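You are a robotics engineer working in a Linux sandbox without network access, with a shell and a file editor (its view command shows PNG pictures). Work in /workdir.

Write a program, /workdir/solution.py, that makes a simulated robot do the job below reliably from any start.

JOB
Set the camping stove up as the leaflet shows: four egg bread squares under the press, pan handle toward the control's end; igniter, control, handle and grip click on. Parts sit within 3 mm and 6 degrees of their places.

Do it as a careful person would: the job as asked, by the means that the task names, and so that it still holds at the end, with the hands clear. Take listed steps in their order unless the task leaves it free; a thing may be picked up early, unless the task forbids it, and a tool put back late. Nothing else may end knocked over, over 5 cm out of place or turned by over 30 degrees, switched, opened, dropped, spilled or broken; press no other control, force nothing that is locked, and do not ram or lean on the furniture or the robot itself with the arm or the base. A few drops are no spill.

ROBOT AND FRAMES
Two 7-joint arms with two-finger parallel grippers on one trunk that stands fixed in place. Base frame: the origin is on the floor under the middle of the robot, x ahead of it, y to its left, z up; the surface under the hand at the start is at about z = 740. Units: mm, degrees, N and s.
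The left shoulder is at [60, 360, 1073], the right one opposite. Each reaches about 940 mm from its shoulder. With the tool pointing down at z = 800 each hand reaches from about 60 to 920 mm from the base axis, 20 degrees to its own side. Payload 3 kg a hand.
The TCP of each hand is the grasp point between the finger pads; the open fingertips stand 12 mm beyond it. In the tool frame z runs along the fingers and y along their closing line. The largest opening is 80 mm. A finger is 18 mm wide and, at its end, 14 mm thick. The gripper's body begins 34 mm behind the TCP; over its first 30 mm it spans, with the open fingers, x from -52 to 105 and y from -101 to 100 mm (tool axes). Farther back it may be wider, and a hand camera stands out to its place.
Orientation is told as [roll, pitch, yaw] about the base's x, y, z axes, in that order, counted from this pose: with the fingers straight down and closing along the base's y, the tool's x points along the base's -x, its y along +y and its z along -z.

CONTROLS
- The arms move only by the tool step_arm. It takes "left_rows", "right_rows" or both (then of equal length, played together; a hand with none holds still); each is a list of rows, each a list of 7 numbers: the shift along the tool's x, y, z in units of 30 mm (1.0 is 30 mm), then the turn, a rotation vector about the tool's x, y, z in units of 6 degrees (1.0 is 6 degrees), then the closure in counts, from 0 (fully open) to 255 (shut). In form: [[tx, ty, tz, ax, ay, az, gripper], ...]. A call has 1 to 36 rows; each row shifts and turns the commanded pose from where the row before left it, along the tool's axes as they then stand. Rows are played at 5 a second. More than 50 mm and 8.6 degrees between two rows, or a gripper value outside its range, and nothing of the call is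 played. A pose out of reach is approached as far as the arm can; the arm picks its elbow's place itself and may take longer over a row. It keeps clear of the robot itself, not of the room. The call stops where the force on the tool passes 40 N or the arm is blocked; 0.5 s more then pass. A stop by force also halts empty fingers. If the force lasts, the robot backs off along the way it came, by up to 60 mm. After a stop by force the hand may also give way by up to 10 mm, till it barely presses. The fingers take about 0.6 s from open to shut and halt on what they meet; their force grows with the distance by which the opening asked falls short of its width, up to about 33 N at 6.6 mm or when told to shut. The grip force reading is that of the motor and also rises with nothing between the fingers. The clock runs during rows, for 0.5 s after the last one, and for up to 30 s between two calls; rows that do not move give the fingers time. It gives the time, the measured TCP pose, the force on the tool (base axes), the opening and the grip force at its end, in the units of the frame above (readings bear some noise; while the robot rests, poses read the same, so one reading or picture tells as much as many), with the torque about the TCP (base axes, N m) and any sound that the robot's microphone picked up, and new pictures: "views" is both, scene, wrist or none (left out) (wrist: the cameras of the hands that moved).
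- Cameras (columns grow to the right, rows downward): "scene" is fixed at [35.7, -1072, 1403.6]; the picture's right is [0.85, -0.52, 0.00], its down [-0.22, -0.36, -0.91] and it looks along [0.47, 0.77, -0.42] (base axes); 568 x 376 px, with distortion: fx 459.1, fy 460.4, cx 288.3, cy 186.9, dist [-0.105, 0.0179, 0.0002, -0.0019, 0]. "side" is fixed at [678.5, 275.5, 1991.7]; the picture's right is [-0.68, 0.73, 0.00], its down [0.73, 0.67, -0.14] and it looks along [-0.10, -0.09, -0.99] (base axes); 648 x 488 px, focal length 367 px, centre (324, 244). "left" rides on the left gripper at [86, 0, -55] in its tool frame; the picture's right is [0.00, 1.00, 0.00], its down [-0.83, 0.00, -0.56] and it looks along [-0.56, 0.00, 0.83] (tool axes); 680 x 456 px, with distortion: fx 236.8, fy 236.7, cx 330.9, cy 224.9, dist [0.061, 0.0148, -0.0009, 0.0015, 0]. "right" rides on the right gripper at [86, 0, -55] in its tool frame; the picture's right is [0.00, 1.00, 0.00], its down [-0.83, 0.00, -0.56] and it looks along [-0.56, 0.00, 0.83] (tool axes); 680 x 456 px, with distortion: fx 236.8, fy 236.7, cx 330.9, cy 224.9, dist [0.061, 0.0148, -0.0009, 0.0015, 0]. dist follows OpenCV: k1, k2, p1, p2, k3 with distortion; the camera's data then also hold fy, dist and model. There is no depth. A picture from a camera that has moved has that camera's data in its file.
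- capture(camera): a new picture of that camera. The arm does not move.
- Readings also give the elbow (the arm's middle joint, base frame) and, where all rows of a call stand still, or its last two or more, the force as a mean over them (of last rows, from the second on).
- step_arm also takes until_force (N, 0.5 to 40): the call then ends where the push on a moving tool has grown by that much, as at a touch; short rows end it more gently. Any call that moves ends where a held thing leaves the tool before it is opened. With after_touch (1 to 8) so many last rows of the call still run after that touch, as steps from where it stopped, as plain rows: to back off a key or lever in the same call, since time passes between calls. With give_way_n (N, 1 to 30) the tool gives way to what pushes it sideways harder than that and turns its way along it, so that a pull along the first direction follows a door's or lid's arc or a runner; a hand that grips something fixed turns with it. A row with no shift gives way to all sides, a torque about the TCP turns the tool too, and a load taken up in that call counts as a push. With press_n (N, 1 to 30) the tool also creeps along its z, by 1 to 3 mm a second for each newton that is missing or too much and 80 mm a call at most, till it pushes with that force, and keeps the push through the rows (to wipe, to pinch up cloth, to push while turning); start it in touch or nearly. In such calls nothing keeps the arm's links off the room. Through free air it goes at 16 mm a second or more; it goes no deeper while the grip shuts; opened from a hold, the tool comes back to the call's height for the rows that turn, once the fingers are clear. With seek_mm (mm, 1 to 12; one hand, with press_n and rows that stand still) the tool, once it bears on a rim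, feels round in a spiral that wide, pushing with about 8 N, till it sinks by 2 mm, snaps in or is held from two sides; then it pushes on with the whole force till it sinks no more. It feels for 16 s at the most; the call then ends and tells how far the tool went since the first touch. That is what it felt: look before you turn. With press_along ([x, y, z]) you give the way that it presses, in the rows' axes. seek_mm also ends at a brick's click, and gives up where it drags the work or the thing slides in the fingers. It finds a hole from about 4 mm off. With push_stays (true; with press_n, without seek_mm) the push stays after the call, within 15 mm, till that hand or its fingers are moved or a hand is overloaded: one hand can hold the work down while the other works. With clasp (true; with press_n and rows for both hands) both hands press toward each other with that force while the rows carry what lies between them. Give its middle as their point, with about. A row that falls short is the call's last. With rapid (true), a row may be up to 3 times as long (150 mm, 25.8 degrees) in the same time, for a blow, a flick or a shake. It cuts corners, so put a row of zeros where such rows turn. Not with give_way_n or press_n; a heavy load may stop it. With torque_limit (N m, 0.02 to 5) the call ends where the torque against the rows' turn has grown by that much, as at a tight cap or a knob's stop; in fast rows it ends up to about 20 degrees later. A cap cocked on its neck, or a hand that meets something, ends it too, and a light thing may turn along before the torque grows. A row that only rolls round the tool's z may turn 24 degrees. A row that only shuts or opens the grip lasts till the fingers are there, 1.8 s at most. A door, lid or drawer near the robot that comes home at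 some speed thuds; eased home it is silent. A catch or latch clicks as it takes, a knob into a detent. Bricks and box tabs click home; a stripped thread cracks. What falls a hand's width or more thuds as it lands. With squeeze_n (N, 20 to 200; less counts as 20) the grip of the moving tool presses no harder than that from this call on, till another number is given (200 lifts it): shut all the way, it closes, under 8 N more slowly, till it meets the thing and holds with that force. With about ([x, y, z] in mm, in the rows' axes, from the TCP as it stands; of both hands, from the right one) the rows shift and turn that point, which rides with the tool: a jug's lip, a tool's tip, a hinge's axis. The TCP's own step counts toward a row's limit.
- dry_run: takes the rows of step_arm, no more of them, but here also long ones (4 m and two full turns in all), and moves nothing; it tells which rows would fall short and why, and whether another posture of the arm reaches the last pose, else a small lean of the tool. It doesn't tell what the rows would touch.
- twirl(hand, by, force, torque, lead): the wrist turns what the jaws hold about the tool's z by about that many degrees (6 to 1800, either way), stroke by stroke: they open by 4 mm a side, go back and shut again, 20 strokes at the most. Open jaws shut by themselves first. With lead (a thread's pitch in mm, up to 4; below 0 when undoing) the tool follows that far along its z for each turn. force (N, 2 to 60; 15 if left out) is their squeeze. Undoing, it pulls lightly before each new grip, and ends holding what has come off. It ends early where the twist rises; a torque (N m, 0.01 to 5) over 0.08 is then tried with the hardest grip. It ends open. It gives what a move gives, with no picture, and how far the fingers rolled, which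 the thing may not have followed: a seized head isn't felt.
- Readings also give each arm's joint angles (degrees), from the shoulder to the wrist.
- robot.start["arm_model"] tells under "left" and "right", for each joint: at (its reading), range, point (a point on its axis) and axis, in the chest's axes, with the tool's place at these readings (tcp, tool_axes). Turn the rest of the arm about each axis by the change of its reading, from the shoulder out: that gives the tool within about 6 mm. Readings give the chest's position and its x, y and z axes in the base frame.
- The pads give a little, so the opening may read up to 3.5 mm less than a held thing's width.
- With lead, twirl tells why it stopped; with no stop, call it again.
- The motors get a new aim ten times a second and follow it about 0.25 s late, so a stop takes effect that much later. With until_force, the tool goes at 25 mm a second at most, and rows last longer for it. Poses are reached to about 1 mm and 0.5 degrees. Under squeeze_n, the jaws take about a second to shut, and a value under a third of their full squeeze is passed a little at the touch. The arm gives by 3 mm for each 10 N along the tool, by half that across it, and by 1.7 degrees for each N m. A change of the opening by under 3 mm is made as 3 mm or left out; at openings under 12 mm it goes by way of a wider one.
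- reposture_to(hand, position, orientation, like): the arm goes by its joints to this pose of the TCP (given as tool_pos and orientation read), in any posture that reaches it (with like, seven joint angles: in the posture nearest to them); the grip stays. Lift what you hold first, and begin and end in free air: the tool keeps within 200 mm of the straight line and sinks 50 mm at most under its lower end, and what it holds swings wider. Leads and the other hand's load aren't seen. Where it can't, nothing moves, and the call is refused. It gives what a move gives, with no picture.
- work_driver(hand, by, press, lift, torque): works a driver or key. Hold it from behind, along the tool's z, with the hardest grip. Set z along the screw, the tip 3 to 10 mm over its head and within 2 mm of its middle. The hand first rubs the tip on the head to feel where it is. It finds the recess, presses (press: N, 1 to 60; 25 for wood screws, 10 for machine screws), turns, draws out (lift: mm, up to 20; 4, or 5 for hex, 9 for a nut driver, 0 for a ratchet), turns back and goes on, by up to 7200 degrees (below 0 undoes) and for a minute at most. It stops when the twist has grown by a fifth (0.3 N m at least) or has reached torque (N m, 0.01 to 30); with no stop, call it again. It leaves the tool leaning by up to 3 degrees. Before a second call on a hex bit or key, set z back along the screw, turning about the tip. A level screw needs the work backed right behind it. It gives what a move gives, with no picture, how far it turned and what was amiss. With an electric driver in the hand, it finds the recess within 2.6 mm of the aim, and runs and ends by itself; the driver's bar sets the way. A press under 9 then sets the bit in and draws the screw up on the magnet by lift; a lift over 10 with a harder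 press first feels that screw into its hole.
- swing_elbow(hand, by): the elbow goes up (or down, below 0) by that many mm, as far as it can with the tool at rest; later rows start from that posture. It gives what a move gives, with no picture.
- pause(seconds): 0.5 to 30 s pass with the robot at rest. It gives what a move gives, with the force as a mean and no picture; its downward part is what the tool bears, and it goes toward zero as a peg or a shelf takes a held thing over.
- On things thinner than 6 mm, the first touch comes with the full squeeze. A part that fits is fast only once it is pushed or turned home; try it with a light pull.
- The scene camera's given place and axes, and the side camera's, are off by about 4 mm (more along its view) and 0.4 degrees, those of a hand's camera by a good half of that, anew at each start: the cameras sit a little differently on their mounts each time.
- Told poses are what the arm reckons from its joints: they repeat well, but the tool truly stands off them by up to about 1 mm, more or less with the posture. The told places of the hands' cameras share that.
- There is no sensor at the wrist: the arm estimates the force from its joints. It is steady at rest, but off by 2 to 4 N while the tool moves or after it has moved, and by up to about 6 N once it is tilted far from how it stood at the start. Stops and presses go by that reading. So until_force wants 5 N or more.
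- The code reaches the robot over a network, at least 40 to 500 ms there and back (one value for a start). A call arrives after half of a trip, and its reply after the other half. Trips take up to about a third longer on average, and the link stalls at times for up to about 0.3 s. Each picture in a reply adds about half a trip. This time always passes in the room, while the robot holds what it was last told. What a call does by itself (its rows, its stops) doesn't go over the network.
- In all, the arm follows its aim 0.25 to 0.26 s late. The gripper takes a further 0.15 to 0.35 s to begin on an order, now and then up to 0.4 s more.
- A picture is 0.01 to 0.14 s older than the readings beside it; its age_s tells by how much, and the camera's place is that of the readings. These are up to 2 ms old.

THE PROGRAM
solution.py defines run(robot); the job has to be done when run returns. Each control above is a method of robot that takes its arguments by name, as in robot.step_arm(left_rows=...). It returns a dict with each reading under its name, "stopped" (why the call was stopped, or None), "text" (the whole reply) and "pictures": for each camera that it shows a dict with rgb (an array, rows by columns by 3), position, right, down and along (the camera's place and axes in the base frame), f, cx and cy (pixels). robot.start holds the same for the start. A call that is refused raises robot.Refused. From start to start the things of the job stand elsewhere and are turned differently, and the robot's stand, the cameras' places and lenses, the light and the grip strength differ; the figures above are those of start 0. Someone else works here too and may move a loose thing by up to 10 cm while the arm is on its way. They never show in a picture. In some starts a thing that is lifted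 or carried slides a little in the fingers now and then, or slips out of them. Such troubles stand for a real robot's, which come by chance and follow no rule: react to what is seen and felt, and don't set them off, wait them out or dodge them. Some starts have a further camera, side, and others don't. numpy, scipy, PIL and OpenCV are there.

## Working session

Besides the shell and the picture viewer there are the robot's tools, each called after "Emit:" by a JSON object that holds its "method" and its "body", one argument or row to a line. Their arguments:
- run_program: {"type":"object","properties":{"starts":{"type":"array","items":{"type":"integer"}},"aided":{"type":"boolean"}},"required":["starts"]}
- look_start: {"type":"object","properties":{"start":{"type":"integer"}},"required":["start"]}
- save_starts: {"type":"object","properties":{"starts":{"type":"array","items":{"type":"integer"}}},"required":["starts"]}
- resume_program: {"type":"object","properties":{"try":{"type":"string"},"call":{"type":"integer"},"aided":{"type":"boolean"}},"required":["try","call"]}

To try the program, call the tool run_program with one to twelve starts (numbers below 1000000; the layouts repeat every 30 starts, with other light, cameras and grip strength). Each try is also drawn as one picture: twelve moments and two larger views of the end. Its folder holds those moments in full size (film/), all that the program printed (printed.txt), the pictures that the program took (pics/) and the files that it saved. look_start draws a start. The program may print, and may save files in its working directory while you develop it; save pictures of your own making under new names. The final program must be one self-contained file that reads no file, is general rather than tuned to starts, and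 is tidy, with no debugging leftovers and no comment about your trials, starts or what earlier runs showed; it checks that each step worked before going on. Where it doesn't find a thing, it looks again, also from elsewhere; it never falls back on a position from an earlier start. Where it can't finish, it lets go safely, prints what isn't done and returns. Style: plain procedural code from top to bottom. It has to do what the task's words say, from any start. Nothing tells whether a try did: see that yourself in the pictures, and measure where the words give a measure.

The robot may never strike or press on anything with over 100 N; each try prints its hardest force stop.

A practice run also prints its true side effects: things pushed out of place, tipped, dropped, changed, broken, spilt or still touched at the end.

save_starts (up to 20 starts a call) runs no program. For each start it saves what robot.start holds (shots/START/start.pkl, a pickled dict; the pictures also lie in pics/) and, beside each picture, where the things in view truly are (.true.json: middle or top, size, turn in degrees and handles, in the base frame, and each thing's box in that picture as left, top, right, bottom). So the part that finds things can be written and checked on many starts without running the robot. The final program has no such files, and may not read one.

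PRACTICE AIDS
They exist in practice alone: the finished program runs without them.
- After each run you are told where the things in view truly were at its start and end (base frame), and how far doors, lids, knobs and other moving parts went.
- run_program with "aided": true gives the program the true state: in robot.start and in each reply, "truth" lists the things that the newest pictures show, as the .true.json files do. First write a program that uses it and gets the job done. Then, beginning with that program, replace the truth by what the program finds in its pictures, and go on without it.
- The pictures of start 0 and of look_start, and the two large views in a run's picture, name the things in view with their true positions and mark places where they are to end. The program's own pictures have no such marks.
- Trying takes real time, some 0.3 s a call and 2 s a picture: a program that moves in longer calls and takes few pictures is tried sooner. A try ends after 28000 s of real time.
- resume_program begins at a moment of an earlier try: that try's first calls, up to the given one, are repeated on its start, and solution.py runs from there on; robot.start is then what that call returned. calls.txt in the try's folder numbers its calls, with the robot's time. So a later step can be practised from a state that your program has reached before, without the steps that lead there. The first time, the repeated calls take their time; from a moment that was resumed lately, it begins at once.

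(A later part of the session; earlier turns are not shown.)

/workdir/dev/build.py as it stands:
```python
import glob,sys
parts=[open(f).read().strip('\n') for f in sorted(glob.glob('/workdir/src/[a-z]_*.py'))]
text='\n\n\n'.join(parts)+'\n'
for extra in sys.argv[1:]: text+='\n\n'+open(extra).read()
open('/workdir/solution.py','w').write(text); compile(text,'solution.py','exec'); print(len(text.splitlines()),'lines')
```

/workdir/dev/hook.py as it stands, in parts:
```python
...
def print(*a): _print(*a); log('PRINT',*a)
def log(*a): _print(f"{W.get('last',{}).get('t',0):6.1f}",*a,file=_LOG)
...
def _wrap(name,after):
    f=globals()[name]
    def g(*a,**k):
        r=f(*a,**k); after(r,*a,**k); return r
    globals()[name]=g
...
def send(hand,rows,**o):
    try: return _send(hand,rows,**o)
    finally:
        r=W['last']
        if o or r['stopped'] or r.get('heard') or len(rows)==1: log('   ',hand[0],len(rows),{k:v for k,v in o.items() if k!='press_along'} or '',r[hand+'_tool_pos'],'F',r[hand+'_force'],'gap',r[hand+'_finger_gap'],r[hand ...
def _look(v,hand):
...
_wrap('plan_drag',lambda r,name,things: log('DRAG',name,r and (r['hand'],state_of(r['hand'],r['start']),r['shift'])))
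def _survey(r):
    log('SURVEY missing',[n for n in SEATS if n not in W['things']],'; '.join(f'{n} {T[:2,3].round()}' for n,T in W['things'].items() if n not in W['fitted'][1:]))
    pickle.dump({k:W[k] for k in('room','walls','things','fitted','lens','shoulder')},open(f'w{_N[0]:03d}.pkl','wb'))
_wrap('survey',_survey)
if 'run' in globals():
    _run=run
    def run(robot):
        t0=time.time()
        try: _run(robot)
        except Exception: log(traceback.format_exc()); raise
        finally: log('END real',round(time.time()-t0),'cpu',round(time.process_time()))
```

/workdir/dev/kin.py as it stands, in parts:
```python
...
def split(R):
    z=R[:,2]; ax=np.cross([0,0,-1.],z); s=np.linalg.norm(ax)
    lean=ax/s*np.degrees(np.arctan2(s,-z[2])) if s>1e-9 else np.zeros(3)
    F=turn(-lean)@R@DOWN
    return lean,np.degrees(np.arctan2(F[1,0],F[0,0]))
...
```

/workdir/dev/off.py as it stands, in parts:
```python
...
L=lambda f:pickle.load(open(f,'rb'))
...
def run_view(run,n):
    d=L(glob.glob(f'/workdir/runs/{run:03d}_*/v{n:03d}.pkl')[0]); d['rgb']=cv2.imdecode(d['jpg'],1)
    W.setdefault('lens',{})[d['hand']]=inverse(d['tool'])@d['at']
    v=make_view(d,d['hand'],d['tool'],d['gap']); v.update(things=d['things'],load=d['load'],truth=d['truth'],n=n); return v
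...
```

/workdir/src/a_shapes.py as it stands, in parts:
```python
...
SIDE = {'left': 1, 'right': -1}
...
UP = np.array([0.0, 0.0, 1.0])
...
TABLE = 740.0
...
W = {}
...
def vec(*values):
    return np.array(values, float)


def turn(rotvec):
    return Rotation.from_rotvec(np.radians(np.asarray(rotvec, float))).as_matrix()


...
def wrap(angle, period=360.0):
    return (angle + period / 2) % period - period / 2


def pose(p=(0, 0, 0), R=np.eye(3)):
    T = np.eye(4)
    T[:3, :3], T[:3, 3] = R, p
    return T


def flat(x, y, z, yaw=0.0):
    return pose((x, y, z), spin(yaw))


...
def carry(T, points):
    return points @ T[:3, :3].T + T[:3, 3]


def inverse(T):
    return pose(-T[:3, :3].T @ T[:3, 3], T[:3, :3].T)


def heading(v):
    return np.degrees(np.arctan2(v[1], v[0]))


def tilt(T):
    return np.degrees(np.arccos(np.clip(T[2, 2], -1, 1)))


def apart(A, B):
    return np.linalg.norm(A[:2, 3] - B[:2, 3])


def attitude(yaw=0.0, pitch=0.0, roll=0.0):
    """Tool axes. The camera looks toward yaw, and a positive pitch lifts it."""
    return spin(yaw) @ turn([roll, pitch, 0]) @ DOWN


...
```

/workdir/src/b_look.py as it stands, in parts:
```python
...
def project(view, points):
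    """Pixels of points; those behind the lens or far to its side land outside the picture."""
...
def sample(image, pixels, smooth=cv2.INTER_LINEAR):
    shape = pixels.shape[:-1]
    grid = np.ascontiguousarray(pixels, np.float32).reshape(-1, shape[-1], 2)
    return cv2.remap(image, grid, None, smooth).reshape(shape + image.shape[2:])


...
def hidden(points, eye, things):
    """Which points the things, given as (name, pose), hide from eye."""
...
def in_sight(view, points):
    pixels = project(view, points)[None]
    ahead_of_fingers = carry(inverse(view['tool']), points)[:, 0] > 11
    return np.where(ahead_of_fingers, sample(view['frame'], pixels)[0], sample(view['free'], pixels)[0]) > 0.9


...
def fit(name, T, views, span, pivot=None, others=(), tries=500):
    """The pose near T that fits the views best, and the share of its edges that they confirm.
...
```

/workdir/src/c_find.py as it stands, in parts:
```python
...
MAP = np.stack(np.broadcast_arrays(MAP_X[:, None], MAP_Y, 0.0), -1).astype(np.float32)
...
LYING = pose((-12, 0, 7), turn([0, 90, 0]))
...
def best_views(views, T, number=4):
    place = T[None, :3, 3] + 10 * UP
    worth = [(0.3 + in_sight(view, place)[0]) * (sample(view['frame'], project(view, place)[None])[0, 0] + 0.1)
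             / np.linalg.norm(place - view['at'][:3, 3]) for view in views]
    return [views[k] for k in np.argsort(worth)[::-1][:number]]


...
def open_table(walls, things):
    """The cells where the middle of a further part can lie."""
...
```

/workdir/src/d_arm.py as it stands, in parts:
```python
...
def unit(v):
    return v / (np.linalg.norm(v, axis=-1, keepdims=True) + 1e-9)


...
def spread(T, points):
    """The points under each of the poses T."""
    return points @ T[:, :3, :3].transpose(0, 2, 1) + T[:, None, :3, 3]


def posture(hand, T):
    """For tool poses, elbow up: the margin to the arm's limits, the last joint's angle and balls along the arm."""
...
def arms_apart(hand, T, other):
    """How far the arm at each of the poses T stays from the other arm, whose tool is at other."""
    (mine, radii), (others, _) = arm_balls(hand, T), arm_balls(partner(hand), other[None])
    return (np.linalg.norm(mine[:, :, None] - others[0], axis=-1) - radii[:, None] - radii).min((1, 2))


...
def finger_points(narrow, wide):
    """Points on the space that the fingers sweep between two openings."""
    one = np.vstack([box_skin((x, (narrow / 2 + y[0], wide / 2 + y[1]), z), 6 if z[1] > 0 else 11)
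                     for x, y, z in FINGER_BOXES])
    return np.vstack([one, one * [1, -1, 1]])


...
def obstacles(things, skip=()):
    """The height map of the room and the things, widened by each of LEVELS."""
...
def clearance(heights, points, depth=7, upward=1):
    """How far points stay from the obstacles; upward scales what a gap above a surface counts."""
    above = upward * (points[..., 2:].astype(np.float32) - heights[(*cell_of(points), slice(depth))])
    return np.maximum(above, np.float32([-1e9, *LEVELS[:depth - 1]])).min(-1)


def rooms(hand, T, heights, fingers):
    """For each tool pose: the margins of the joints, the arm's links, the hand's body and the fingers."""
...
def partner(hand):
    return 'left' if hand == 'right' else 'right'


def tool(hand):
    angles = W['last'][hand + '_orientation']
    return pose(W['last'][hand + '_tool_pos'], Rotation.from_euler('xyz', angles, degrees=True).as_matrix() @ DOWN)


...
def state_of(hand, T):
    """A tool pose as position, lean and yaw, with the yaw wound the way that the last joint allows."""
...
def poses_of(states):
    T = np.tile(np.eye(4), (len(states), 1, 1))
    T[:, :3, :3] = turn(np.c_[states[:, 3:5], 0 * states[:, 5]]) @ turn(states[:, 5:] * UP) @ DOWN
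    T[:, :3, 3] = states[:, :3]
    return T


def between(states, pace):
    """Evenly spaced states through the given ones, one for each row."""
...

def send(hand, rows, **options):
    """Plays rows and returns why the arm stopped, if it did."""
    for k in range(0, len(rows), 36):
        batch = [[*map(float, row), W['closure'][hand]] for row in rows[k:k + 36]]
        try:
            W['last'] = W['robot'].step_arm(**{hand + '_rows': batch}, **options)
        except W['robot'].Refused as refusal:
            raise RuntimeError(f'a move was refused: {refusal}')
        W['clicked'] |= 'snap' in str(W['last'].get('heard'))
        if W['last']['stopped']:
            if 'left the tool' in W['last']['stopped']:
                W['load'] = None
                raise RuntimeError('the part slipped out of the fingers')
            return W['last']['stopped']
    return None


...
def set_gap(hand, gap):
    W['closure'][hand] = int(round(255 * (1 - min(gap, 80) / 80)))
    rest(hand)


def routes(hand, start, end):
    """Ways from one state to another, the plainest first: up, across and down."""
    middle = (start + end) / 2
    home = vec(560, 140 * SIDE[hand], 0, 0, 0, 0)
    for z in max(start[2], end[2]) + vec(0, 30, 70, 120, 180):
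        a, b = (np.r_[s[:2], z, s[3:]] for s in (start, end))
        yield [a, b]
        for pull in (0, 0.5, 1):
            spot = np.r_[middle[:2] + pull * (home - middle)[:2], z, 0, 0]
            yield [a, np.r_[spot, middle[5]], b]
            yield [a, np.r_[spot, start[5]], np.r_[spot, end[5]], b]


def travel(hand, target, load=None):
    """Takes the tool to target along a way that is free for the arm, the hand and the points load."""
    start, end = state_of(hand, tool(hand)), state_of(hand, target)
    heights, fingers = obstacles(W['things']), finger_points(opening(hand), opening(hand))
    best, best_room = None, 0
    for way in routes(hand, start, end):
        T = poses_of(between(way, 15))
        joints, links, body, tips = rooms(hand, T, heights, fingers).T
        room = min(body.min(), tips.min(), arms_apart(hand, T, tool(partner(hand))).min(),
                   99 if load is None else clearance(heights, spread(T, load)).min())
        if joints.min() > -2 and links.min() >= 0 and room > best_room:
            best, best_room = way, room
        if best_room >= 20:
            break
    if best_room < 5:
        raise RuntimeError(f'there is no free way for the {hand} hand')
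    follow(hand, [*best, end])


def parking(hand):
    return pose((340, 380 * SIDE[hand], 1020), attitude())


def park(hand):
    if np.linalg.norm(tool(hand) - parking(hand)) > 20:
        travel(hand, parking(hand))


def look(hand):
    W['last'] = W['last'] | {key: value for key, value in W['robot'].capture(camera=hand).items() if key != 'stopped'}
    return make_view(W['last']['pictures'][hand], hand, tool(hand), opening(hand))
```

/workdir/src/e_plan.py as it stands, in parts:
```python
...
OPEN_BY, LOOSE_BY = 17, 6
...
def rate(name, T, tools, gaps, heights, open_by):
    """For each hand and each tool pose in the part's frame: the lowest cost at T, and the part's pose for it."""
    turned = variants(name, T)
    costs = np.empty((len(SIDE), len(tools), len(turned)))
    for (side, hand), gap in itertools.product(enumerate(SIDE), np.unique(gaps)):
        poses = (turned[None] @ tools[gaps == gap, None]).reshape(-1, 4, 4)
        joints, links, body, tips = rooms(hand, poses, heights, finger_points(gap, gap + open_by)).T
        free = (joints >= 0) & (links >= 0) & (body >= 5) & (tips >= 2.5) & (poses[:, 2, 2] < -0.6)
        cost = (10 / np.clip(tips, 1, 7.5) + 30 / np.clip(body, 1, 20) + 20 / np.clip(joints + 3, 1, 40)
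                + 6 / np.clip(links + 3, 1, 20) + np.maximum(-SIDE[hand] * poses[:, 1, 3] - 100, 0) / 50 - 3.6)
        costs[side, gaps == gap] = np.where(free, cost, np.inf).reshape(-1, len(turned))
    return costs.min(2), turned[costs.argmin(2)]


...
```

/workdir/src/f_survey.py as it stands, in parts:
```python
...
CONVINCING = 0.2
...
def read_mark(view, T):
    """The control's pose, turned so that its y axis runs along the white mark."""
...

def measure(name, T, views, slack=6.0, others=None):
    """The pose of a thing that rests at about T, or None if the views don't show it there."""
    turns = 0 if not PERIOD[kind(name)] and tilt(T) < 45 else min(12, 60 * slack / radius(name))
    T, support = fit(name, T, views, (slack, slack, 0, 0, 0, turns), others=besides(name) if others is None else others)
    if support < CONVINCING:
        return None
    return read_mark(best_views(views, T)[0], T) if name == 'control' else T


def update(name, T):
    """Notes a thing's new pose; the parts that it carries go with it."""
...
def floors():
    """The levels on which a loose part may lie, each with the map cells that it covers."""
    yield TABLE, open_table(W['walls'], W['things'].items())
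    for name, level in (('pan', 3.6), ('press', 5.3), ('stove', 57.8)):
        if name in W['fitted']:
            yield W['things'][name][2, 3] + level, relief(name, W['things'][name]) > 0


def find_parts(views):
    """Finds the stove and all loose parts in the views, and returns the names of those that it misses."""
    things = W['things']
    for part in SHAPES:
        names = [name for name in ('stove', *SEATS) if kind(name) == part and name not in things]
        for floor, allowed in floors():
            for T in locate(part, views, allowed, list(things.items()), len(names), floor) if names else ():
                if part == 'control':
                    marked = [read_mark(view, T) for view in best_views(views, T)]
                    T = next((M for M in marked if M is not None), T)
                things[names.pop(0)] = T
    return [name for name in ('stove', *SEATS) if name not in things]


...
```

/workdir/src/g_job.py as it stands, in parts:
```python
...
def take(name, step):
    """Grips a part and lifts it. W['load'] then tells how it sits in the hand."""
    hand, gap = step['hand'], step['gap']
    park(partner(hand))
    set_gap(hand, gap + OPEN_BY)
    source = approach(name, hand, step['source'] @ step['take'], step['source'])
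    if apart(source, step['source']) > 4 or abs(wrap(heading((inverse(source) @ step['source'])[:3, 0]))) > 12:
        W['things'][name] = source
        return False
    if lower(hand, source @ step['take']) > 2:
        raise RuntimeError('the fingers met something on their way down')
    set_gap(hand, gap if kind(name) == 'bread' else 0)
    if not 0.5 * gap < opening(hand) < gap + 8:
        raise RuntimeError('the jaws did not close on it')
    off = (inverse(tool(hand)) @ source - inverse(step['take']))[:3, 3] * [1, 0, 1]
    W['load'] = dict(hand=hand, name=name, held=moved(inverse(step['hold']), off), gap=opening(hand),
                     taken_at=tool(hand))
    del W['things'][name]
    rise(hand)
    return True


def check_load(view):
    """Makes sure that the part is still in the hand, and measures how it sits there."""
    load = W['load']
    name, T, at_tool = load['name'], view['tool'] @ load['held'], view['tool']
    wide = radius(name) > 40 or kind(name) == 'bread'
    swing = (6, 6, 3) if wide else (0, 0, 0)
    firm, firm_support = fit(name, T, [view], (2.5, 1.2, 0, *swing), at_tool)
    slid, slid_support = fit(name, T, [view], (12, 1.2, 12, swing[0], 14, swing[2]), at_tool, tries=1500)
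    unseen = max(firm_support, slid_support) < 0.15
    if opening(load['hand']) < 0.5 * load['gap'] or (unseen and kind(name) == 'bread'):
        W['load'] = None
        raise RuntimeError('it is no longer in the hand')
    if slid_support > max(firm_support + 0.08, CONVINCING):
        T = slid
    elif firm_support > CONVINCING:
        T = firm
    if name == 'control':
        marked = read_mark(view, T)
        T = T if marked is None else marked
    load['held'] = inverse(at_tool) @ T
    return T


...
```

View /workdir/tmp/a.png

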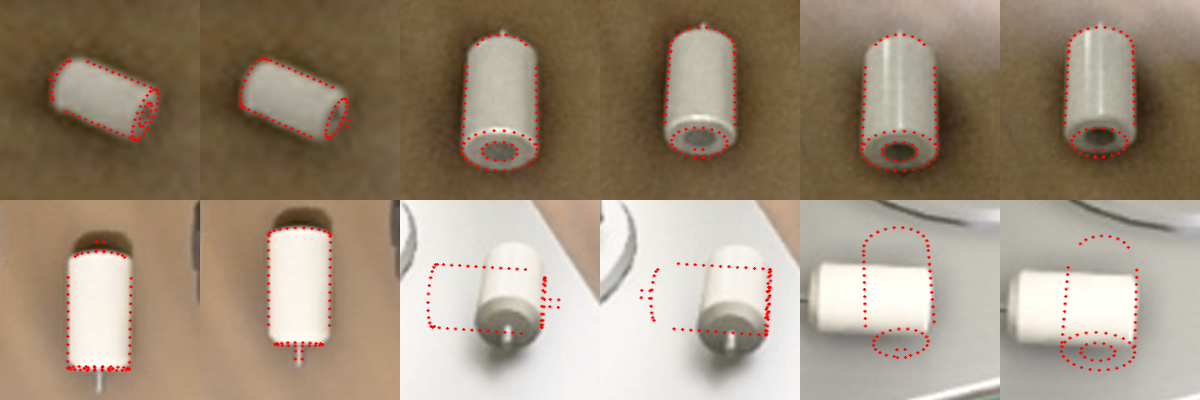

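```bash
cd /workdir && python3 - <<'E'
def sub(p,a,b):
    s=open(p).read(); assert s.count(a)==1,(p,a,s.count(a)); open(p,'w').write(s.replace(a,b))
sub('src/f_survey.py','''def measure(name''','''def pin_contrast(view, T):
    """How plainly the view shows the igniter's thin pin where the pose T has it."""
    eye = view['at'][:3, 3]
    axis = carry(T, np.arange(26, 29.6, 0.5)[:, None] * UP)
    across = unit(np.cross(T[:3, 2], axis[0] - eye))
    shown = in_sight(view, axis) & ~hidden(axis, eye, [('igniter', T)])
    strip = axis[:, None] + np.arange(-3.25, 3.3, 0.25)[:, None] * across
    profile = (np.log(sample(view['soft'], project(view, strip))) * shown[:, None, None]).mean(0)
    left, middle, right = profile[:-16], profile[8:-8], profile[16:]
    return (np.linalg.norm(middle - (left + right) / 2, axis=1) - np.linalg.norm(left - right, axis=1) / 2).max()


def measure(name''')
sub('src/f_survey.py','''    if support < CONVINCING:
        return None
''','''    if support < CONVINCING:
        return None
    if name == 'igniter' and tilt(T) > 45:
        view, reverse = best_views(views, T)[0], T @ pose(24 * UP, turn([0, 180, 0])) @ flat(0, 0, 0, 180)
        return reverse if pin_contrast(view, reverse) > pin_contrast(view, T) + 0.03 else T
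''')
sub('src/d_arm.py','''    best, best_room = None, 0
    for way in routes(hand, start, end):
        T = poses_of(between(way, 15))
        joints, links, body, tips = rooms(hand, T, heights, fingers).T
        room = min(body.min(), tips.min(), arms_apart(hand, T, tool(partner(hand))).min(),
                   99 if load is None else clearance(heights, spread(T, load)).min())
''','''    best, best_room = None, 0
    for way in routes(hand, start, end):
        T = poses_of(between(way, 15))
        joints, links, body, tips = rooms(hand, T, heights, fingers).T
        gaps = arms_apart(hand, poses_of(between([start, *way, end], 15)), tool(partner(hand)))
        room = min(body.min(), tips.min(), gaps.min() + max(10 - gaps[0], 0),
                   99 if load is None else clearance(heights, spread(T, load)).min())
''')
sub('src/d_arm.py','''    return pose((340, 380 * SIDE[hand], 1020), attitude())


def park(hand):
    if np.linalg.norm(tool(hand) - parking(hand)) > 20:
        travel(hand, parking(hand))
''','''    return pose((400, 370 * SIDE[hand], 1150), attitude())


def elbow_astray(hand):
    """The arm's free joint drifts as it works, and swings the elbow out from where it is reckoned to be."""
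    return np.linalg.norm(W['last'][hand + '_elbow'] - posture(hand, tool(hand)[None])[2][0, -1]) > 30


def park(hand):
    """Takes the hand out of the other one's way, and sets its elbow straight up again."""
    if np.linalg.norm(tool(hand) - parking(hand)) > 20:
        travel(hand, parking(hand))
    if elbow_astray(hand):
        command('reposture_to', hand=hand, position=parking(hand)[:3, 3].tolist(), orientation=[0, 0, 0],
                like=[-2, -39, 0, 143, 0, 75, -2])


def get_ready(hand, gap):
    park(partner(hand))
    if elbow_astray(hand):
        park(hand)
    set_gap(hand, gap)
''')
sub('src/d_arm.py','''        try:
            W['last'] = W['robot'].step_arm(**{hand + '_rows': batch}, **options)
        except W['robot'].Refused as refusal:
            raise RuntimeError(f'a move was refused: {refusal}')
''','''        command('step_arm', **{hand + '_rows': batch}, **options)
''')
sub('src/d_arm.py','''def send(hand''','''def command(control, **arguments):
    try:
        W['last'] = W['last'] | getattr(W['robot'], control)(**arguments)
    except W['robot'].Refused as refusal:
        raise RuntimeError(f'{control} was refused: {refusal}')


def send(hand''')
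sub('src/d_arm.py','''    W['last'] = W['last'] | {key: value for key, value in W['robot'].capture(camera=hand).items() if key != 'stopped'}
''','''    command('capture', camera=hand)
''')
sub('src/d_arm.py','''        W['last'] = W['last'] | getattr''','''        W['last'] = W['last'] | dict(heard=None) | getattr''')
sub('src/f_survey.py','''        park(partner(hand))
        set_gap(hand, 80)
''','''        get_ready(hand, 80)
''')
sub('src/g_job.py','''    park(partner(hand))
    set_gap(hand, gap + OPEN_BY)
''','''    get_ready(hand, gap + OPEN_BY)
''')
sub('src/g_job.py','''    park(partner(hand))
    set_gap(hand, step['gap'])
''','''    get_ready(hand, step['gap'])
''')
sub('src/e_plan.py','''(poses[:, 2, 2] < -0.6)
''','''(poses[:, 2, 2] < -0.6)
        far = free & (SIDE[hand] * poses[:, 1, 3] < -50)
        free[far] = arms_apart(hand, poses[far] + pose(110 * UP) - np.eye(4), parking(partner(hand))) > 25
''')
sub('src/g_job.py','''    if apart(source, step['source']) > 4 or abs(wrap(heading((inverse(source) @ step['source'])[:3, 0]))) > 12:''','''    if apart(source, step['source']) > 4 or np.linalg.norm((source - step['source'])[:3, :3]) > 0.3:''')
sub('dev/hook.py','''r.get('heard') or '',''','''f"el{np.linalg.norm(r[hand+'_elbow']-posture(hand,tool(hand)[None])[2][0,-1]):.0f}",r.get('heard') or '',''')
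sub('dev/hook.py','''def _survey(r):
''','''_wrap('command',lambda r,c,**k: c=='reposture_to' and log('REPOSTURE',k['hand'],W['last'][k['hand']+'_joint angles'],W['last']['stopped']))
_wrap('pin_contrast',lambda r,*a: log('   pin',round(float(r),3)))
_S=[0]
def _survey(r):
    _S[0]+=1
''')
sub('dev/hook.py','''_wrap('survey',_survey)
''','''_wrap('survey',_survey)
_sv=survey
def survey():
    if _S[0]>=MAX_SURVEYS: raise SystemError('too many surveys')
    _sv()
MAX_SURVEYS=4
''')
sub('dev/hook.py','''        except Exception: log''','''        except SystemError: print('gave up (dev limit)')
        except Exception: log''')
E
cat > tmp/i2.py <<'E'
exec(open('/workdir/dev/off.py').read())
FLIP=pose(24 * UP, turn([0, 180, 0])) @ flat(0, 0, 0, 180)
for n in (6,8,10,18,20,21):
    v=run_view(17,n)
    P=v['things'].get('igniter',run_view(17,8)['things']['igniter'])
    if n>=20: P=flat(562,194,797.8,74)@LYING
    for Q in (P,P@FLIP):
        T,s=fit('igniter',Q,[v],(6,6,0,0,0,12))
        print(n,round(s,2),round(pin_contrast(v,T),3),round(pin_contrast(v,T@FLIP),3),T[:3,:3].round(1).tolist())
E
python3 tmp/i2.py
```

```text
6 0.47 0.048 0.031 [[0.0, -0.9, 0.4], [0.0, 0.4, 0.9], [-1.0, 0.0, 0.0]]
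6 0.5 0.022 0.072 [[0.0, 0.9, -0.4], [0.0, -0.4, -0.9], [-1.0, -0.0, -0.0]]
8 0.59 0.24 0.083 [[0.0, -0.9, 0.4], [0.0, 0.4, 0.9], [-1.0, 0.0, 0.0]]
8 0.62 0.08 0.115 [[0.0, 0.9, -0.4], [0.0, -0.4, -0.9], [-1.0, -0.0, -0.0]]
10 0.56 0.135 0.067 [[-0.0, 0.9, -0.5], [-0.0, -0.5, -0.9], [-1.0, 0.0, 0.0]]
10 0.46 0.059 0.032 [[-0.0, -0.9, 0.5], [-0.0, 0.5, 0.9], [-1.0, -0.0, -0.0]]
18 0.54 0.067 0.506 [[0.0, -0.9, 0.5], [0.0, 0.5, 0.9], [-1.0, 0.0, 0.0]]
18 0.63 0.436 0.052 [[0.0, 0.9, -0.5], [0.0, -0.5, -0.9], [-1.0, -0.0, -0.0]]
20 0.27 0.677 0.0 [[0.0, -1.0, 0.2], [0.0, 0.2, 1.0], [-1.0, 0.0, 0.0]]
20 0.25 0.0 0.151 [[-0.0, 1.0, -0.3], [0.0, -0.3, -1.0], [-1.0, -0.0, -0.0]]
21 0.52 0.159 0.005 [[0.0, -1.0, 0.3], [0.0, 0.3, 1.0], [-1.0, 0.0, 0.0]]
21 0.51 0.01 0.187 [[-0.0, 1.0, -0.3], [0.0, -0.3, -1.0], [-1.0, -0.0, -0.0]]
```

```bash
cd /workdir && cat > dev/sub.py <<'E'
def sub(p,a,b):
    p='/workdir/'+p; s=open(p).read(); assert s.count(a)==1,(p,a,s.count(a)); open(p,'w').write(s.replace(a,b))
E
python3 - <<'E'
exec(open('dev/sub.py').read())
sub('src/f_survey.py','''    if support < CONVINCING:
        return None
    if name == 'igniter' and tilt(T) > 45:
        view, reverse = best_views(views, T)[0], T @ pose(24 * UP, turn([0, 180, 0])) @ flat(0, 0, 0, 180)
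        return reverse if pin_contrast(view, reverse) > pin_contrast(view, T) + 0.03 else T
    return read_mark(best_views(views, T)[0], T) if name == 'control' else T
''','''    return oriented(name, T, views) if support > CONVINCING else None
''')
sub('src/f_survey.py','''def measure(name''','''def oriented(name, T, views):
    """The pose T with what the outline doesn't tell: where the control's mark and the igniter's pin point."""
    views = best_views(views, T)
    if name == 'control':
        return next((M for M in (read_mark(view, T) for view in views) if M is not None), T)
    if name == 'igniter' and tilt(T) > 45:
        reverse = T @ pose(24 * UP, turn([180, 0, 0]))
        return reverse if sum(pin_contrast(view, reverse) - pin_contrast(view, T) for view in views) > 0.03 else T
    return T


def measure(name''')
sub('src/f_survey.py','''                if part == 'control':
                    marked = [read_mark(view, T) for view in best_views(views, T)]
                    T = next((M for M in marked if M is not None), T)
                things[names.pop(0)] = T
''','''                things[names.pop(0)] = oriented(part, T, views)
''')
sub('src/f_survey.py','''    yield TABLE, open_table(W['walls'], W['things'].items())
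''','''    near = (MAP[..., 0] > 300) & (MAP[..., 1] > W['things'].get('stove', np.eye(4))[1, 3] - 470)
    yield TABLE, open_table(W['walls'], W['things'].items()) & near
''')
sub('src/g_job.py','''    if name == 'control':
        marked = read_mark(view, T)
        T = T if marked is None else marked
''','''    if name == 'control':
        T = oriented(name, T, [view])
''')
E
python3 dev/build.py dev/hook.py
```

```text
1660 lines
```

Emit:
{"method": "run_program", "body": {
  "starts": [6],
  "aided": true
}}

```text
start 6: the program ran to its end; ended at 75 s after 37 calls; force stops 0; side effects: none; picture: runs/020_start6/film.png
truly, at the start (base frame, mm): camping stove middle [637.0, 117.0, 778.0], turned -88.0 degrees; drip bowl middle [590.0, 592.0, 747.0], turned 42.0 degrees; burner base middle [461.0, 94.0, 751.0], turned 50.0 degrees; flame ring middle [611.0, -63.0, 745.0], turned 151.0 degrees; flame cover middle [729.0, -209.0, 747.0], turned 178.0 degrees; pot stand middle [809.0, 572.0, 763.0], turned 5.0 degrees; griddle pan middle [592.0, 362.0, 756.0], turned -4.0 degrees; egg bread square middle [735.0, 292.0, 749.0], turned -87.0 degrees; egg bread square middle [802.0, 173.0, 749.0], turned 153.0 degrees; egg bread square middle [803.0, 95.0, 749.0], turned -79.0 degrees; egg bread square middle [795.0, -23.0, 749.0], turned -102.0 degrees; bread press middle [789.0, 406.0, 757.0], turned -94.0 degrees; igniter middle [817.0, -220.0, 747.0], turned 65.0 degrees; gas control middle [544.0, -141.0, 750.0], turned -59.0 degrees; griddle handle middle [754.0, -96.0, 748.0], turned -6.0 degrees; press grip middle [392.0, -113.0, 753.0], turned 59.0 degrees
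truly, at the end (base frame, mm): camping stove middle [637.0, 117.0, 778.0], turned -88.0 degrees; drip bowl middle [590.0, 592.0, 747.0], turned 42.0 degrees; burner base middle [461.0, 94.0, 751.0], turned 50.0 degrees; flame ring middle [611.0, -63.0, 745.0], turned 151.0 degrees; flame cover middle [729.0, -209.0, 747.0], turned 178.0 degrees; pot stand middle [809.0, 572.0, 763.0], turned 5.0 degrees; griddle pan middle [592.0, 362.0, 756.0], turned -4.0 degrees; egg bread square middle [735.0, 292.0, 749.0], turned -87.0 degrees; egg bread square middle [802.0, 173.0, 749.0], turned 153.0 degrees; egg bread square middle [803.0, 95.0, 749.0], turned -79.0 degrees; egg bread square middle [795.0, -23.0, 749.0], turned -102.0 degrees; bread press middle [789.0, 406.0, 757.0], turned -94.0 degrees; igniter middle [402.0, 226.0, 747.0], turned 150.0 degrees; gas control middle [544.0, -141.0, 750.0], turned -59.0 degrees; griddle handle middle [754.0, -96.0, 748.0], turned -6.0 degrees; press grip middle [392.0, -113.0, 753.0], turned 59.0 degrees
igniter: there is no free way for the right hand
igniter: there is no free way for the right hand
igniter: there is no free way for the right hand
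igniter: there is no free way for the right hand
igniter: there is no free way for the right hand
igniter: there is no free way for the right hand
igniter: there is no free way for the right hand
igniter: there is no free way for the right hand
igniter: there is no free way for the right hand
igniter: there is no free way for the right hand
igniter: there is no free way for the right hand
withdrawing: there is no free way for the right hand
withdrawing: there is no free way for the right hand
withdrawing: there is no free way for the right hand
Not done: igniter, control, bowl, base, ring, cover, stand, pan, handle, bread 1, bread 2, bread 3, bread 4, press, grip
```

```bash
cd /workdir && cut -c1-230 runs/020_start6/log.txt | head -32; cat > tmp/d1.py <<'E'
exec(open('/workdir/dev/off.py').read())
W.update(L(sorted(glob.glob('/workdir/runs/020_start6/w*.pkl'))[0]))
start=vec(401,223,803,0,0,240); end=vec(400,-370,1150,0,0,0)
print(state_of('right',poses_of(start[None])[0]),state_of('right',parking('right')))
heights=obstacles(W['things'])
for way in list(routes('right',start,end))[:8]:
    T=poses_of(between(way,15)); r=rooms('right',T,heights,finger_points(23,23)); g=arms_apart('right',poses_of(between([start,*way,end],15)),parking('left'))
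    print(r.min(0),g[0],g.min())
E
python3 tmp/d1.py
```

```text
   3.8     l 1  [513.7, 219.4, 1021.3] F [0.3, 0.3, 0.2] gap 80.1 0.0 el5  
  19.9 REPOSTURE left [-1.6, -40.0, 0.0, 143.7, -0.2, 76.5, -1.4] None
  20.7     r 1  [400.3, -369.4, 1150.3] F [2.1, 0.2, 0.2] gap 80.1 0.1 el25  
  29.6    pin -0.002
  29.6    pin 0.26
  29.6    pin 0.018
  29.6    pin 0.21
  29.6    pin 0.125
  29.6    pin 0.597
  29.6    pin 0.0
  29.6    pin 0.0
  29.6 SURVEY missing [] stove [630. 117.]; pan [576. 363.]; bowl [590. 592.]; press [789. 406.]; stand [809. 572.]; bread 1 [735. 292.]; bread 2 [802. 173.]; bread 3 [802.  95.]; bread 4 [795. -23.]; grip [ 392. -113.]; ring [610
  29.6 PLAN igniter ('right', 'layover', 'c39.0', 'take', array([ 818. , -217. ,  753.3,    0. ,   -0. ,   66.9]), 'put', array([401.1, 222.6, 753.3,   0. ,  -0. , 240. ]))
  41.6     r 1  [620.2, -400.0, 1009.3] F [1.0, 1.0, 0.5] gap 30.4 0.1 el5  
  46.1   fit igniter v [8] s=0.62 d [0.1 0.2 0. ] [ 0.   0.  -1.7] | err [0.3 0.5] z 7.0 yaw 0.0 truetilt 90
  46.1    pin 0.04
  46.1    pin 0.19
  50.1     r 9 {'until_force': 7} [818.5, -216.6, 754.1] F [0.3, 0.3, 2.3] gap 30.4 0.1 el12  
  51.4     r 1  [818.5, -216.6, 754.1] F [0.3, 0.3, 2.4] gap 12.9 34.9 el12  
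  59.5   fit igniter v [9] s=0.53 d [-0.6 -0.9 -0. ] [-0.  0. -0.] | err [-0.4 -1.1] z 7.2 yaw 0.0 truetilt 90
  59.5   fit igniter v [9] s=0.53 d [-0.  0.  1.] [ 0.2 -0.1 -0. ] | err [ 0.1 -0.2] z 8.2 yaw 0.0 truetilt 90
  63.4     r 8 {'until_force': 5} [401.7, 223.3, 753.9] F [-0.4, 0.0, 1.6] gap 12.9 35.7 el123  stopped in row 8 (right hand): the force on the tool changed by as much as was asked; the commanded pose now l
  64.6     r 1  [401.7, 223.3, 753.9] F [-0.5, 0.1, 1.7] gap 22.8 0.1 el123  
  66.2   fit igniter v [10] s=0.52 d [-0.4  1.5  0. ] [-0.  0.  0.] | err [0.1 0.5] z 8.0 yaw 0.0 truetilt 90
  66.2    pin 0.088
  66.2    pin 0.169
  66.2 PLAN igniter ('left', 'layover', 'c21.4', 'take', array([ 399.7,  222.3,  756.2,   36.4,  -21. , -120. ]), 'put', array([ 568. ,  215.4,  814.6,  -46.9,   10.4, -102.5]))
  66.2 PRINT igniter: there is no free way for the right hand
  69.3 PRINT igniter: there is no free way for the right hand
  71.3 PRINT igniter: there is no free way for the right hand
  73.3 PRINT igniter: there is no free way for the right hand
  74.6 PRINT igniter: there is no free way for the right hand
[401. 223. 803.   0.  -0. 240.] [ 400. -370. 1150.    0.   -0.   -0.]
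[  22.67  514.96  400.2  1119.  ] 107.2157471398134 -33.19892911205719
[  22.67  514.96  400.2  1119.  ] 107.2157471398134 -33.19892911205719
[   3.06  514.96  419.   1119.  ] 107.2157471398134 -33.19892911205719
[  22.67  514.96  374.5  1124.4 ] 107.2157471398134 -33.19892911205719
[ -5.95 514.96  -1.    -1.  ] 107.2157471398134 -33.19892911205719
[  22.67  496.9   374.5  1020.6 ] 107.2157471398134 -33.19892911205719
[-13.27 496.9   -1.    -1.  ] 107.2157471398134 -33.19892911205719
[  22.67  512.58  430.2  1209.  ] 107.2157471398134 -33.11528107417964
```

```bash
cd /workdir && python3 - <<'E'
exec(open('dev/sub.py').read())
sub('src/d_arm.py','''    for z in max(start[2], end[2]) + vec(0, 30, 70, 120, 180):
''','''    low, high = sorted((start[2], end[2]))
    for z in np.r_[min(high, max(low, 1010)) + vec(0, 30, 70, 120, 180), low + vec(70, 0)]:
''')
sub('dev/hook.py','''_wrap('pin_contrast',lambda r,*a: log('   pin',round(float(r),3)))
''','''_wrap('oriented',lambda r,n,T,vs: n=='igniter' and tilt(T)>45 and log('   pin','same' if r is T else 'FLIPPED',[(round(float(pin_contrast(v,r)),2),round(float(pin_contrast(v,r@pose(24*UP,turn([180,0,0])))),2)) for v in best_views(vs,T)]))
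''')
E
python3 dev/build.py dev/hook.py
```

```text
1661 lines
```

Emit:
{"method": "run_program", "body": {
  "starts": [6],
  "aided": true
}}

```text
start 6: the program ran to its end; ended at 710 s after 318 calls; force stops 0; side effects: camp bread0 is still touched; picture: runs/021_start6/film.png
truly, at the start (base frame, mm): camping stove middle [637.0, 117.0, 778.0], turned -88.0 degrees; drip bowl middle [590.0, 592.0, 747.0], turned 42.0 degrees; burner base middle [461.0, 94.0, 751.0], turned 50.0 degrees; flame ring middle [611.0, -63.0, 745.0], turned 151.0 degrees; flame cover middle [729.0, -209.0, 747.0], turned 178.0 degrees; pot stand middle [809.0, 572.0, 763.0], turned 5.0 degrees; griddle pan middle [592.0, 362.0, 756.0], turned -4.0 degrees; egg bread square middle [735.0, 292.0, 749.0], turned -87.0 degrees; egg bread square middle [802.0, 173.0, 749.0], turned 153.0 degrees; egg bread square middle [803.0, 95.0, 749.0], turned -79.0 degrees; egg bread square middle [795.0, -23.0, 749.0], turned -102.0 degrees; bread press middle [789.0, 406.0, 757.0], turned -94.0 degrees; igniter middle [817.0, -220.0, 747.0], turned 65.0 degrees; gas control middle [544.0, -141.0, 750.0], turned -59.0 degrees; griddle handle middle [754.0, -96.0, 748.0], turned -6.0 degrees; press grip middle [392.0, -113.0, 753.0], turned 59.0 degrees
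truly, at the end (base frame, mm): camping stove middle [637.0, 117.0, 778.0], turned -87.0 degrees; drip bowl middle [628.0, 147.0, 805.0], turned 12.0 degrees; burner base middle [629.0, 147.0, 813.0], turned 37.0 degrees; flame ring middle [629.0, 147.0, 825.0], turned -131.0 degrees; flame cover middle [628.0, 148.0, 833.0], turned 90.0 degrees; pot stand middle [627.0, 147.0, 824.0], turned 96.0 degrees; griddle pan middle [630.0, 129.0, 864.0], turned -88.0 degrees; egg bread square middle [734.0, 292.0, 839.0], turned -87.0 degrees; egg bread square middle [802.0, 173.0, 749.0], turned 153.0 degrees; egg bread square middle [803.0, 95.0, 749.0], turned -79.0 degrees; egg bread square middle [795.0, -23.0, 749.0], turned -102.0 degrees; bread press middle [789.0, 406.0, 757.0], turned -94.0 degrees; igniter middle [588.0, 145.0, 814.0], turned 73.0 degrees; gas control middle [579.0, 27.0, 809.0], turned -87.0 degrees; griddle handle middle [634.0, -6.0, 878.0], turned -88.0 degrees; press grip middle [392.0, -113.0, 753.0], turned 59.0 degrees
making way: it is no longer where it was
handle: the other hand did not reach the floor of the pan
bread 1: the part slipped out of the fingers
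bread 1: the part slipped out of the fingers
gave up (dev limit)
```

```bash
cd /workdir; cat > dev/lg.py <<'E'
import sys,glob,re
f=glob.glob(f'/workdir/runs/{int(sys.argv[1]):03d}_*/log.txt')[0]; a=float(sys.argv[2]) if len(sys.argv)>2 else 0; b=float(sys.argv[3]) if len(sys.argv)>3 else 1e9; pat=sys.argv[4] if len(sys.argv)>4 else ''
for l in open(f):
    try: t=float(l.split()[0])
    except Exception: print(l.rstrip()); continue
    if not a<=t<=b or not re.search(pat,l): continue
    if not pat and (re.search(r'^\s*\S+\s+[lr] 1  \[',l) and re.search(r' 0\.[0-3] el',l) or 'REPOSTURE' in l): continue
    l=re.sub(r'stopped in row (\d+) \((left|right) hand\): the force on the tool changed.*','TOUCH',l)
    l=re.sub(r"array|'|until_force|truetilt|\(|\)|,",'',l); l=re.sub(r'-?0\. ','0 ',l); l=re.sub(r' +',' ',l).replace('[ ','[').replace(' ]',']').replace('-0.]','0]').replace('[0 0 0.]','0').replace('[0 0 0]','0')
    if 'SURVEY' in l and len(sys.argv)<6: l=l[:l.index(']')+1]
    print(l.strip()[:210])
E
python3 dev/lg.py 21 60 400
```

```text
60.0 fit igniter v [9] s=0.57 d [-0.5 -0.6 0] 0 | err [-0.6 -0.5] z 7.0 yaw 0.0 90
60.0 fit igniter v [9] s=0.57 d [-0.2 -0.1 0.6] [0.3 -0.2 0] | err [-0.3 0] z 7.5 yaw 0.0 90
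64.1 r 9 {: 5} [401.3 223.1 754.5] F [-1.0 0.8 0.0] gap 12.9 35.0 el122 TOUCH
66.9 fit igniter v [10] s=0.53 d [-1. 1.7 0] [0 0 0.5] | err [-0.4 -0.4] z 8.0 yaw 0.0 90
66.9 pin same [0.12 0.06]
66.9 PLAN igniter left layover c21.4 take [399.2 222.4 756.2 36.5 -20.7 -119.5] put [567.8 215.2 814.6 -46.9 10.4 -102.5]
89.0 fit igniter v [11] s=0.62 d [-0.2 -0.2 0] [0 0 0.4] | err [-0.6 -0.7] z 8.0 yaw 0.0 90
89.0 pin same [1.41 0.06]
92.9 l 8 {: 7} [398.5 221.8 756.4] F [0.3 -0.7 0.3] gap 30.1 0.1 el42
94.3 l 1 [398.5 221.8 756.4] F [0.3 -0.6 0.3] gap 12.9 35.7 el42
99.9 fit igniter v [12] s=0.39 d [-0.1 0.3 -0.3] 0 | err [-0.2 0.2] z 0.3 yaw 0.0 1
99.9 fit igniter v [12] s=0.44 d [-1.1 -5. 0.2] [-6.3 1.4 0] | err [-0.9 -3.8] z 0.8 yaw 0.0 1
103.8 l 8 {: 5} [568.3 215.0 815.7] F [-1.2 -0.7 0.8] gap 12.9 34.9 el65 TOUCH
106.4 fit igniter v [13] s=0.47 d [0 -2.5 0] 0 | err [-0.1 -2.4] z -0.2 yaw 0.0 0
106.4 PLAN igniter left final c3.8 take [566.1 203.6 812.8 1.1 4.9 -12.5] put [588.7 145. 817. 2.3 4.4 -27.5]
120.8 fit igniter v [14] s=0.33 d [1. 2. 0.] 0 | err [0.9 -0.4] z -0.2 yaw 0.0 0
124.9 l 9 {: 7} [567.5 206.1 812.7] F [0.2 -0.9 0.3] gap 30.1 0.0 el19
126.1 l 1 [567.5 205.6 814.1] F [0.3 1.1 3.3] gap 13.6 34.9 el18
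129.4 fit igniter v [15] s=0.31 d [0.7 -0.3 -0.1] 0 | err [1.6 -0.5] z -0.3 yaw 0.0 1
129.4 fit igniter v [15] s=0.41 d [1.3 -0.5 -1.2] [1.6 3. 0] | err [2.8 -1.1] z -1.4 yaw 0.0 1
129.4 fit stove v [15] s=0.68 d [1. -0.1 0] [0 0 -0.1] | err [0.7 0.1] z 0.0 yaw 0.3 0
133.0 l 8 {: 6} [588.2 145.7 828.4] F [0.3 0.0 0.0] gap 13.6 34.8 el26 TOUCH
140.5 l 3 {press_n: 12 seek_mm: 5} [589.9 144.9 819.4] F [-1.8 -0.1 1.6] gap 13.6 35.4 el27 stopped in row 3 left hand: it sank and bears again or is held from two sides; the commanded pose is now th
142.3 l 6 {press_n: 10} [590.0 144.9 819.1] F [-5.0 1.9 10.9] gap 13.6 35.7 el27
144.1 l 6 {press_n: 15} [589.4 144.9 818.3] F [-7.1 1.7 14.6] gap 13.6 34.5 el26 snap
147.5 fit stove v [16] s=0.66 d [-0.6 0.2 0] [0 0 0.2] | err [0.1 -0.7] z 0.0 yaw -0.5 0
147.5 fit igniter v [16] s=0.27 d [-3. 1.7 0] 0 | err [-2.2 1.9] z 0.0 yaw 0.0 0
147.5 PLAN control left final c1.5 take [543.6 -141.9 755. 2.2 4.5 -26.4] put [579.2 26.5 814. 4.2 2.7 -57.5]
152.9 fit control v [17] s=0.53 d [0.4 0.9 0] 0 | err [-0.2 0.1] z 0.0 yaw 2.6 0
156.8 l 8 {: 7} [544.2 -140.6 755.7] F [0.1 -0.4 0.0] gap 49.7 0.1 el37
158.5 l 1 [544.3 -140.7 755.3] F [-0.4 -0.3 -0.4] gap 32.9 34.9 el38
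163.0 fit control v [18] s=0.53 d [1.1 -1.6 -0.2] 0 | err [1.5 -1.2] z -0.9 yaw -2.7 0
163.0 fit control v [18] s=0.63 d [2. -3.3 -1.4] [-3.9 -2.5 0] | err [2.4 -2.9] z -2.1 yaw -2.8 0
163.0 fit stove v [18] s=0.57 d [-0.3 0.9 0] [0 0 0.1] | err [-0.2 0.3] z 0.0 yaw -0.4 0
166.6 l 8 {: 6} [577.5 29.8 825.3] F [0.3 -1.5 0.8] gap 32.9 35.6 el40 TOUCH
173.9 l 3 {press_n: 12 seek_mm: 5} [579.3 26.7 814.0] F [0.5 0.0 3.7] gap 32.5 34.8 el40 stopped in row 3 left hand: it sank and bears again or is held from two sides; the commanded pose is now th
175.7 l 6 {press_n: 10} [579.5 26.6 813.6] F [-2.7 2.4 10.9] gap 32.5 34.6 el40
177.5 l 6 {press_n: 15} [579.4 26.5 813.4] F [-4.2 3.4 15.0] gap 32.5 34.8 el40
179.3 l 6 {press_n: 20} [579.0 26.4 812.5] F [-6.5 5.0 18.3] gap 32.5 34.2 el40 snap
183.0 fit stove v [19] s=0.64 d [0.4 -0.4 0] [0 0 0.2] | err [0.2 0.8] z 0.0 yaw -0.3 0
183.0 fit control v [19] s=0.57 d [-0.9 0.1 0] 0 | err [-0.5 0.2] z -0.0 yaw -0.3 0
183.0 PLAN handle right layover c22.7 take [766.1 -98.2 754.7 0.5 5. -6.1] put [521.9 -164.4 754.7 2.5 4.3 -30]
200.4 fit handle v [20] s=0.06 d [-5.4 3.1 0] [0 0 -2.3] | err [38.8 37.3] z 0.0 yaw 1.7 0
200.4 PRINT making way: it is no longer where it was
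236.4 SURVEY missing []
236.4 PLAN handle right layover c22.0 take [691.7 -159.2 755.4 2. 9.8 -11.4] put [522.1 -164.5 755.4 5. 8.7 -30]
255.3 fit handle v [28] s=0.64 d [1.1 0.2 0] [0 0 -0.5] | err [0 0.4] z 0.0 yaw 0.1 0
259.4 r 9 {: 7} [692.3 -160.3 755.4] F [1.5 0.5 -0.1] gap 39.2 0.1 el18
260.8 r 1 [692.2 -160.3 755.4] F [1.6 0.4 -0.1] gap 21.3 35.3 el18
264.9 fit handle v [29] s=0.49 d [-0.4 -0.9 -1.1] [-5. 1.8 -0.7] | err [-0.9 -1.2] z -0.6 yaw -0.9 0
264.9 fit handle v [29] s=0.53 d [0.2 -0.4 -5.3] [-3.2 -1.5 -0.3] | err [-0.2 -0.4] z -4.9 yaw -0.5 0
268.8 r 8 {: 5} [522.9 -163.9 756.3] F [0.1 1.1 2.4] gap 21.3 35.0 el36 TOUCH
271.5 fit handle v [30] s=0.57 d [0.8 1.1 0] [0 0 0.2] | err [-1.1 -0.2] z 0.0 yaw 0.2 0
271.5 PLAN bowl left final c0.7 take [646.1 536.5 758.4 2.8 9.9 45.] put [651.9 71.8 816.4 7.1 7.5 17.5]
285.9 fit bowl v [31] s=0.79 d [0 -0.4 0] 0 | err [0.1 -0.2] z 0.0 yaw 0.0 0
289.8 l 8 {: 7} [646.6 536.3 758.7] F [-0.3 -0.4 0.4] gap 19.6 0.0 el25
291.0 l 1 [646.6 536.5 758.9] F [0.3 -0.1 0.4] gap 3.1 34.5 el24
298.1 fit bowl v [32] s=0.53 d [3.6 0.7 -0.5] [-0.5 -0.3 -5.1] | err [-0.5 0.8] z 1.6 yaw 0.0 1
298.1 fit bowl v [32] s=0.55 d [3.5 0.1 0] [-0.9 -0.2 1.] | err [-0.6 0.1] z 2.1 yaw 0.0 1
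298.1 fit stove v [32] s=0.54 d [0.4 0.3 0] 0 | err [-0.4 0.6] z 0.0 yaw -0.4 0
302.3 l 9 {: 5} [650.1 72.0 817.1] F [0.1 0.1 0.3] gap 3.1 34.6 el12 TOUCH
305.2 fit stove v [33] s=0.69 d [0.4 0 0] [0 0 -0.1] | err [0 0.6] z 0.0 yaw -0.5 0
305.2 fit bowl v [33] s=0.64 d [0.3 0.3 0] 0 | err [0.5 0.6] z 0.0 yaw 0.0 0
305.2 PLAN base right final c1.9 take [460.1 94.3 755. 0 0 0] put [628.7 147.3 817. 0 0 -12.5]
320.9 fit base v [34] s=0.69 d [-0.3 0 0] 0 | err [-1.2 0.4] z 0.0 yaw 0.0 0
324.9 r 9 {: 7} [460.1 94.3 755.8] F [-0.1 -0.7 0.5] gap 70.3 0.0 el60
326.6 r 1 [460.1 94.3 755.9] F [-0.3 -0.9 0.5] gap 52.8 35.6 el60
331.3 fit base v [35] s=0.54 d [0.4 -0.2 0] 0 | err [-0.2 0] z -0.7 yaw 0.0 0
331.3 fit base v [35] s=0.55 d [-1.6 0.2 1.3] [0.2 1. 0] | err [-2.2 0.5] z 0.6 yaw 0.0 0
331.3 fit stove v [35] s=0.66 d [-0.2 -0.6 0] [0 0 0.6] | err [-0.3 0.1] z 0.0 yaw 0.1 0
335.4 r 9 {: 6} [628.2 147.1 817.6] F [-2.9 0.9 3.2] gap 52.8 35.1 el34
338.7 fit stove v [36] s=0.71 d [-0.2 0.4 0] [0 0 -0.1] | err [-0.5 0.6] z 0.0 yaw -0.0 0
338.7 fit base v [36] s=0.45 d [-0.2 0.3 0] 0 | err [-1. 0] z 0.0 yaw 0.0 0
338.7 PLAN ring left final c1.7 take [609.9 -63.8 755.4 9.7 -2.6 -105.] put [628.4 146.9 835.4 4.5 8.9 -27.]
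354.8 fit ring v [37] s=0.71 d [0.7 0.8 0] 0 | err [-0.2 0.5] z 0.0 yaw 0.0 0
358.8 l 9 {: 7} [610.6 -62.4 756.0] F [-0.1 0.6 0.7] gap 72.4 0.1 el39
360.8 l 1 [610.6 -62.3 756.1] F [-0.4 1.1 0.7] gap 54.9 34.8 el39
366.1 fit ring v [38] s=0.60 d [0 -0.1 0] 0 | err [0.1 -0.3] z -0.6 yaw 0.0 0
366.1 fit ring v [38] s=0.59 d [-1.5 0.7 1.7] [0.6 1.1 0] | err [-1.4 0.6] z 1.1 yaw 0.0 0
366.1 fit stove v [38] s=0.67 d [0.5 -0.3 0] [0 0 -0.4] | err [0 0.2] z 0.0 yaw -0.4 0
370.2 l 8 {: 6} [629.0 147.1 836.0] F [-0.2 -0.4 0.6] gap 54.9 35.0 el11 TOUCH
373.0 fit stove v [39] s=0.76 d [0.1 0.1 0] 0 | err [0.1 0.3] z 0.0 yaw -0.4 0
373.0 fit ring v [39] s=0.63 d [0.1 0.1 0] 0 | err [-0.2 0] z 0.0 yaw 0.0 0
373.0 PLAN cover right final c1.3 take [728.5 -208.6 755. 0 0 60] put [628.8 146.9 841.5 0 0 -27.4]
386.1 fit cover v [40] s=0.46 d [0.3 0.4 0] 0 | err [-0.3 0.8] z 0.0 yaw 0.0 0
390.0 r 8 {: 7} [729.7 -207.9 754.6] F [0.3 0.1 0.4] gap 71.8 0.1 el13
391.5 r 1 [729.7 -207.9 754.6] F [0.5 0.1 0.4] gap 54.9 34.8 el13
397.6 fit cover v [41] s=0.43 d [0.2 -0.2 0] 0 | err [0.7 -0.5] z 0.2 yaw 0.0 0
397.6 fit cover v [41] s=0.47 d [0.1 -0.1 -0.2] [0.4 0.7 0] | err [0.6 -0.5] z 0.0 yaw 0.0 0
397.6 fit stove v [41] s=0.65 d [-0.6 0.1 0] [0 0 0.3] | err [-0.5 0.4] z 0.0 yaw -0.1 0
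```

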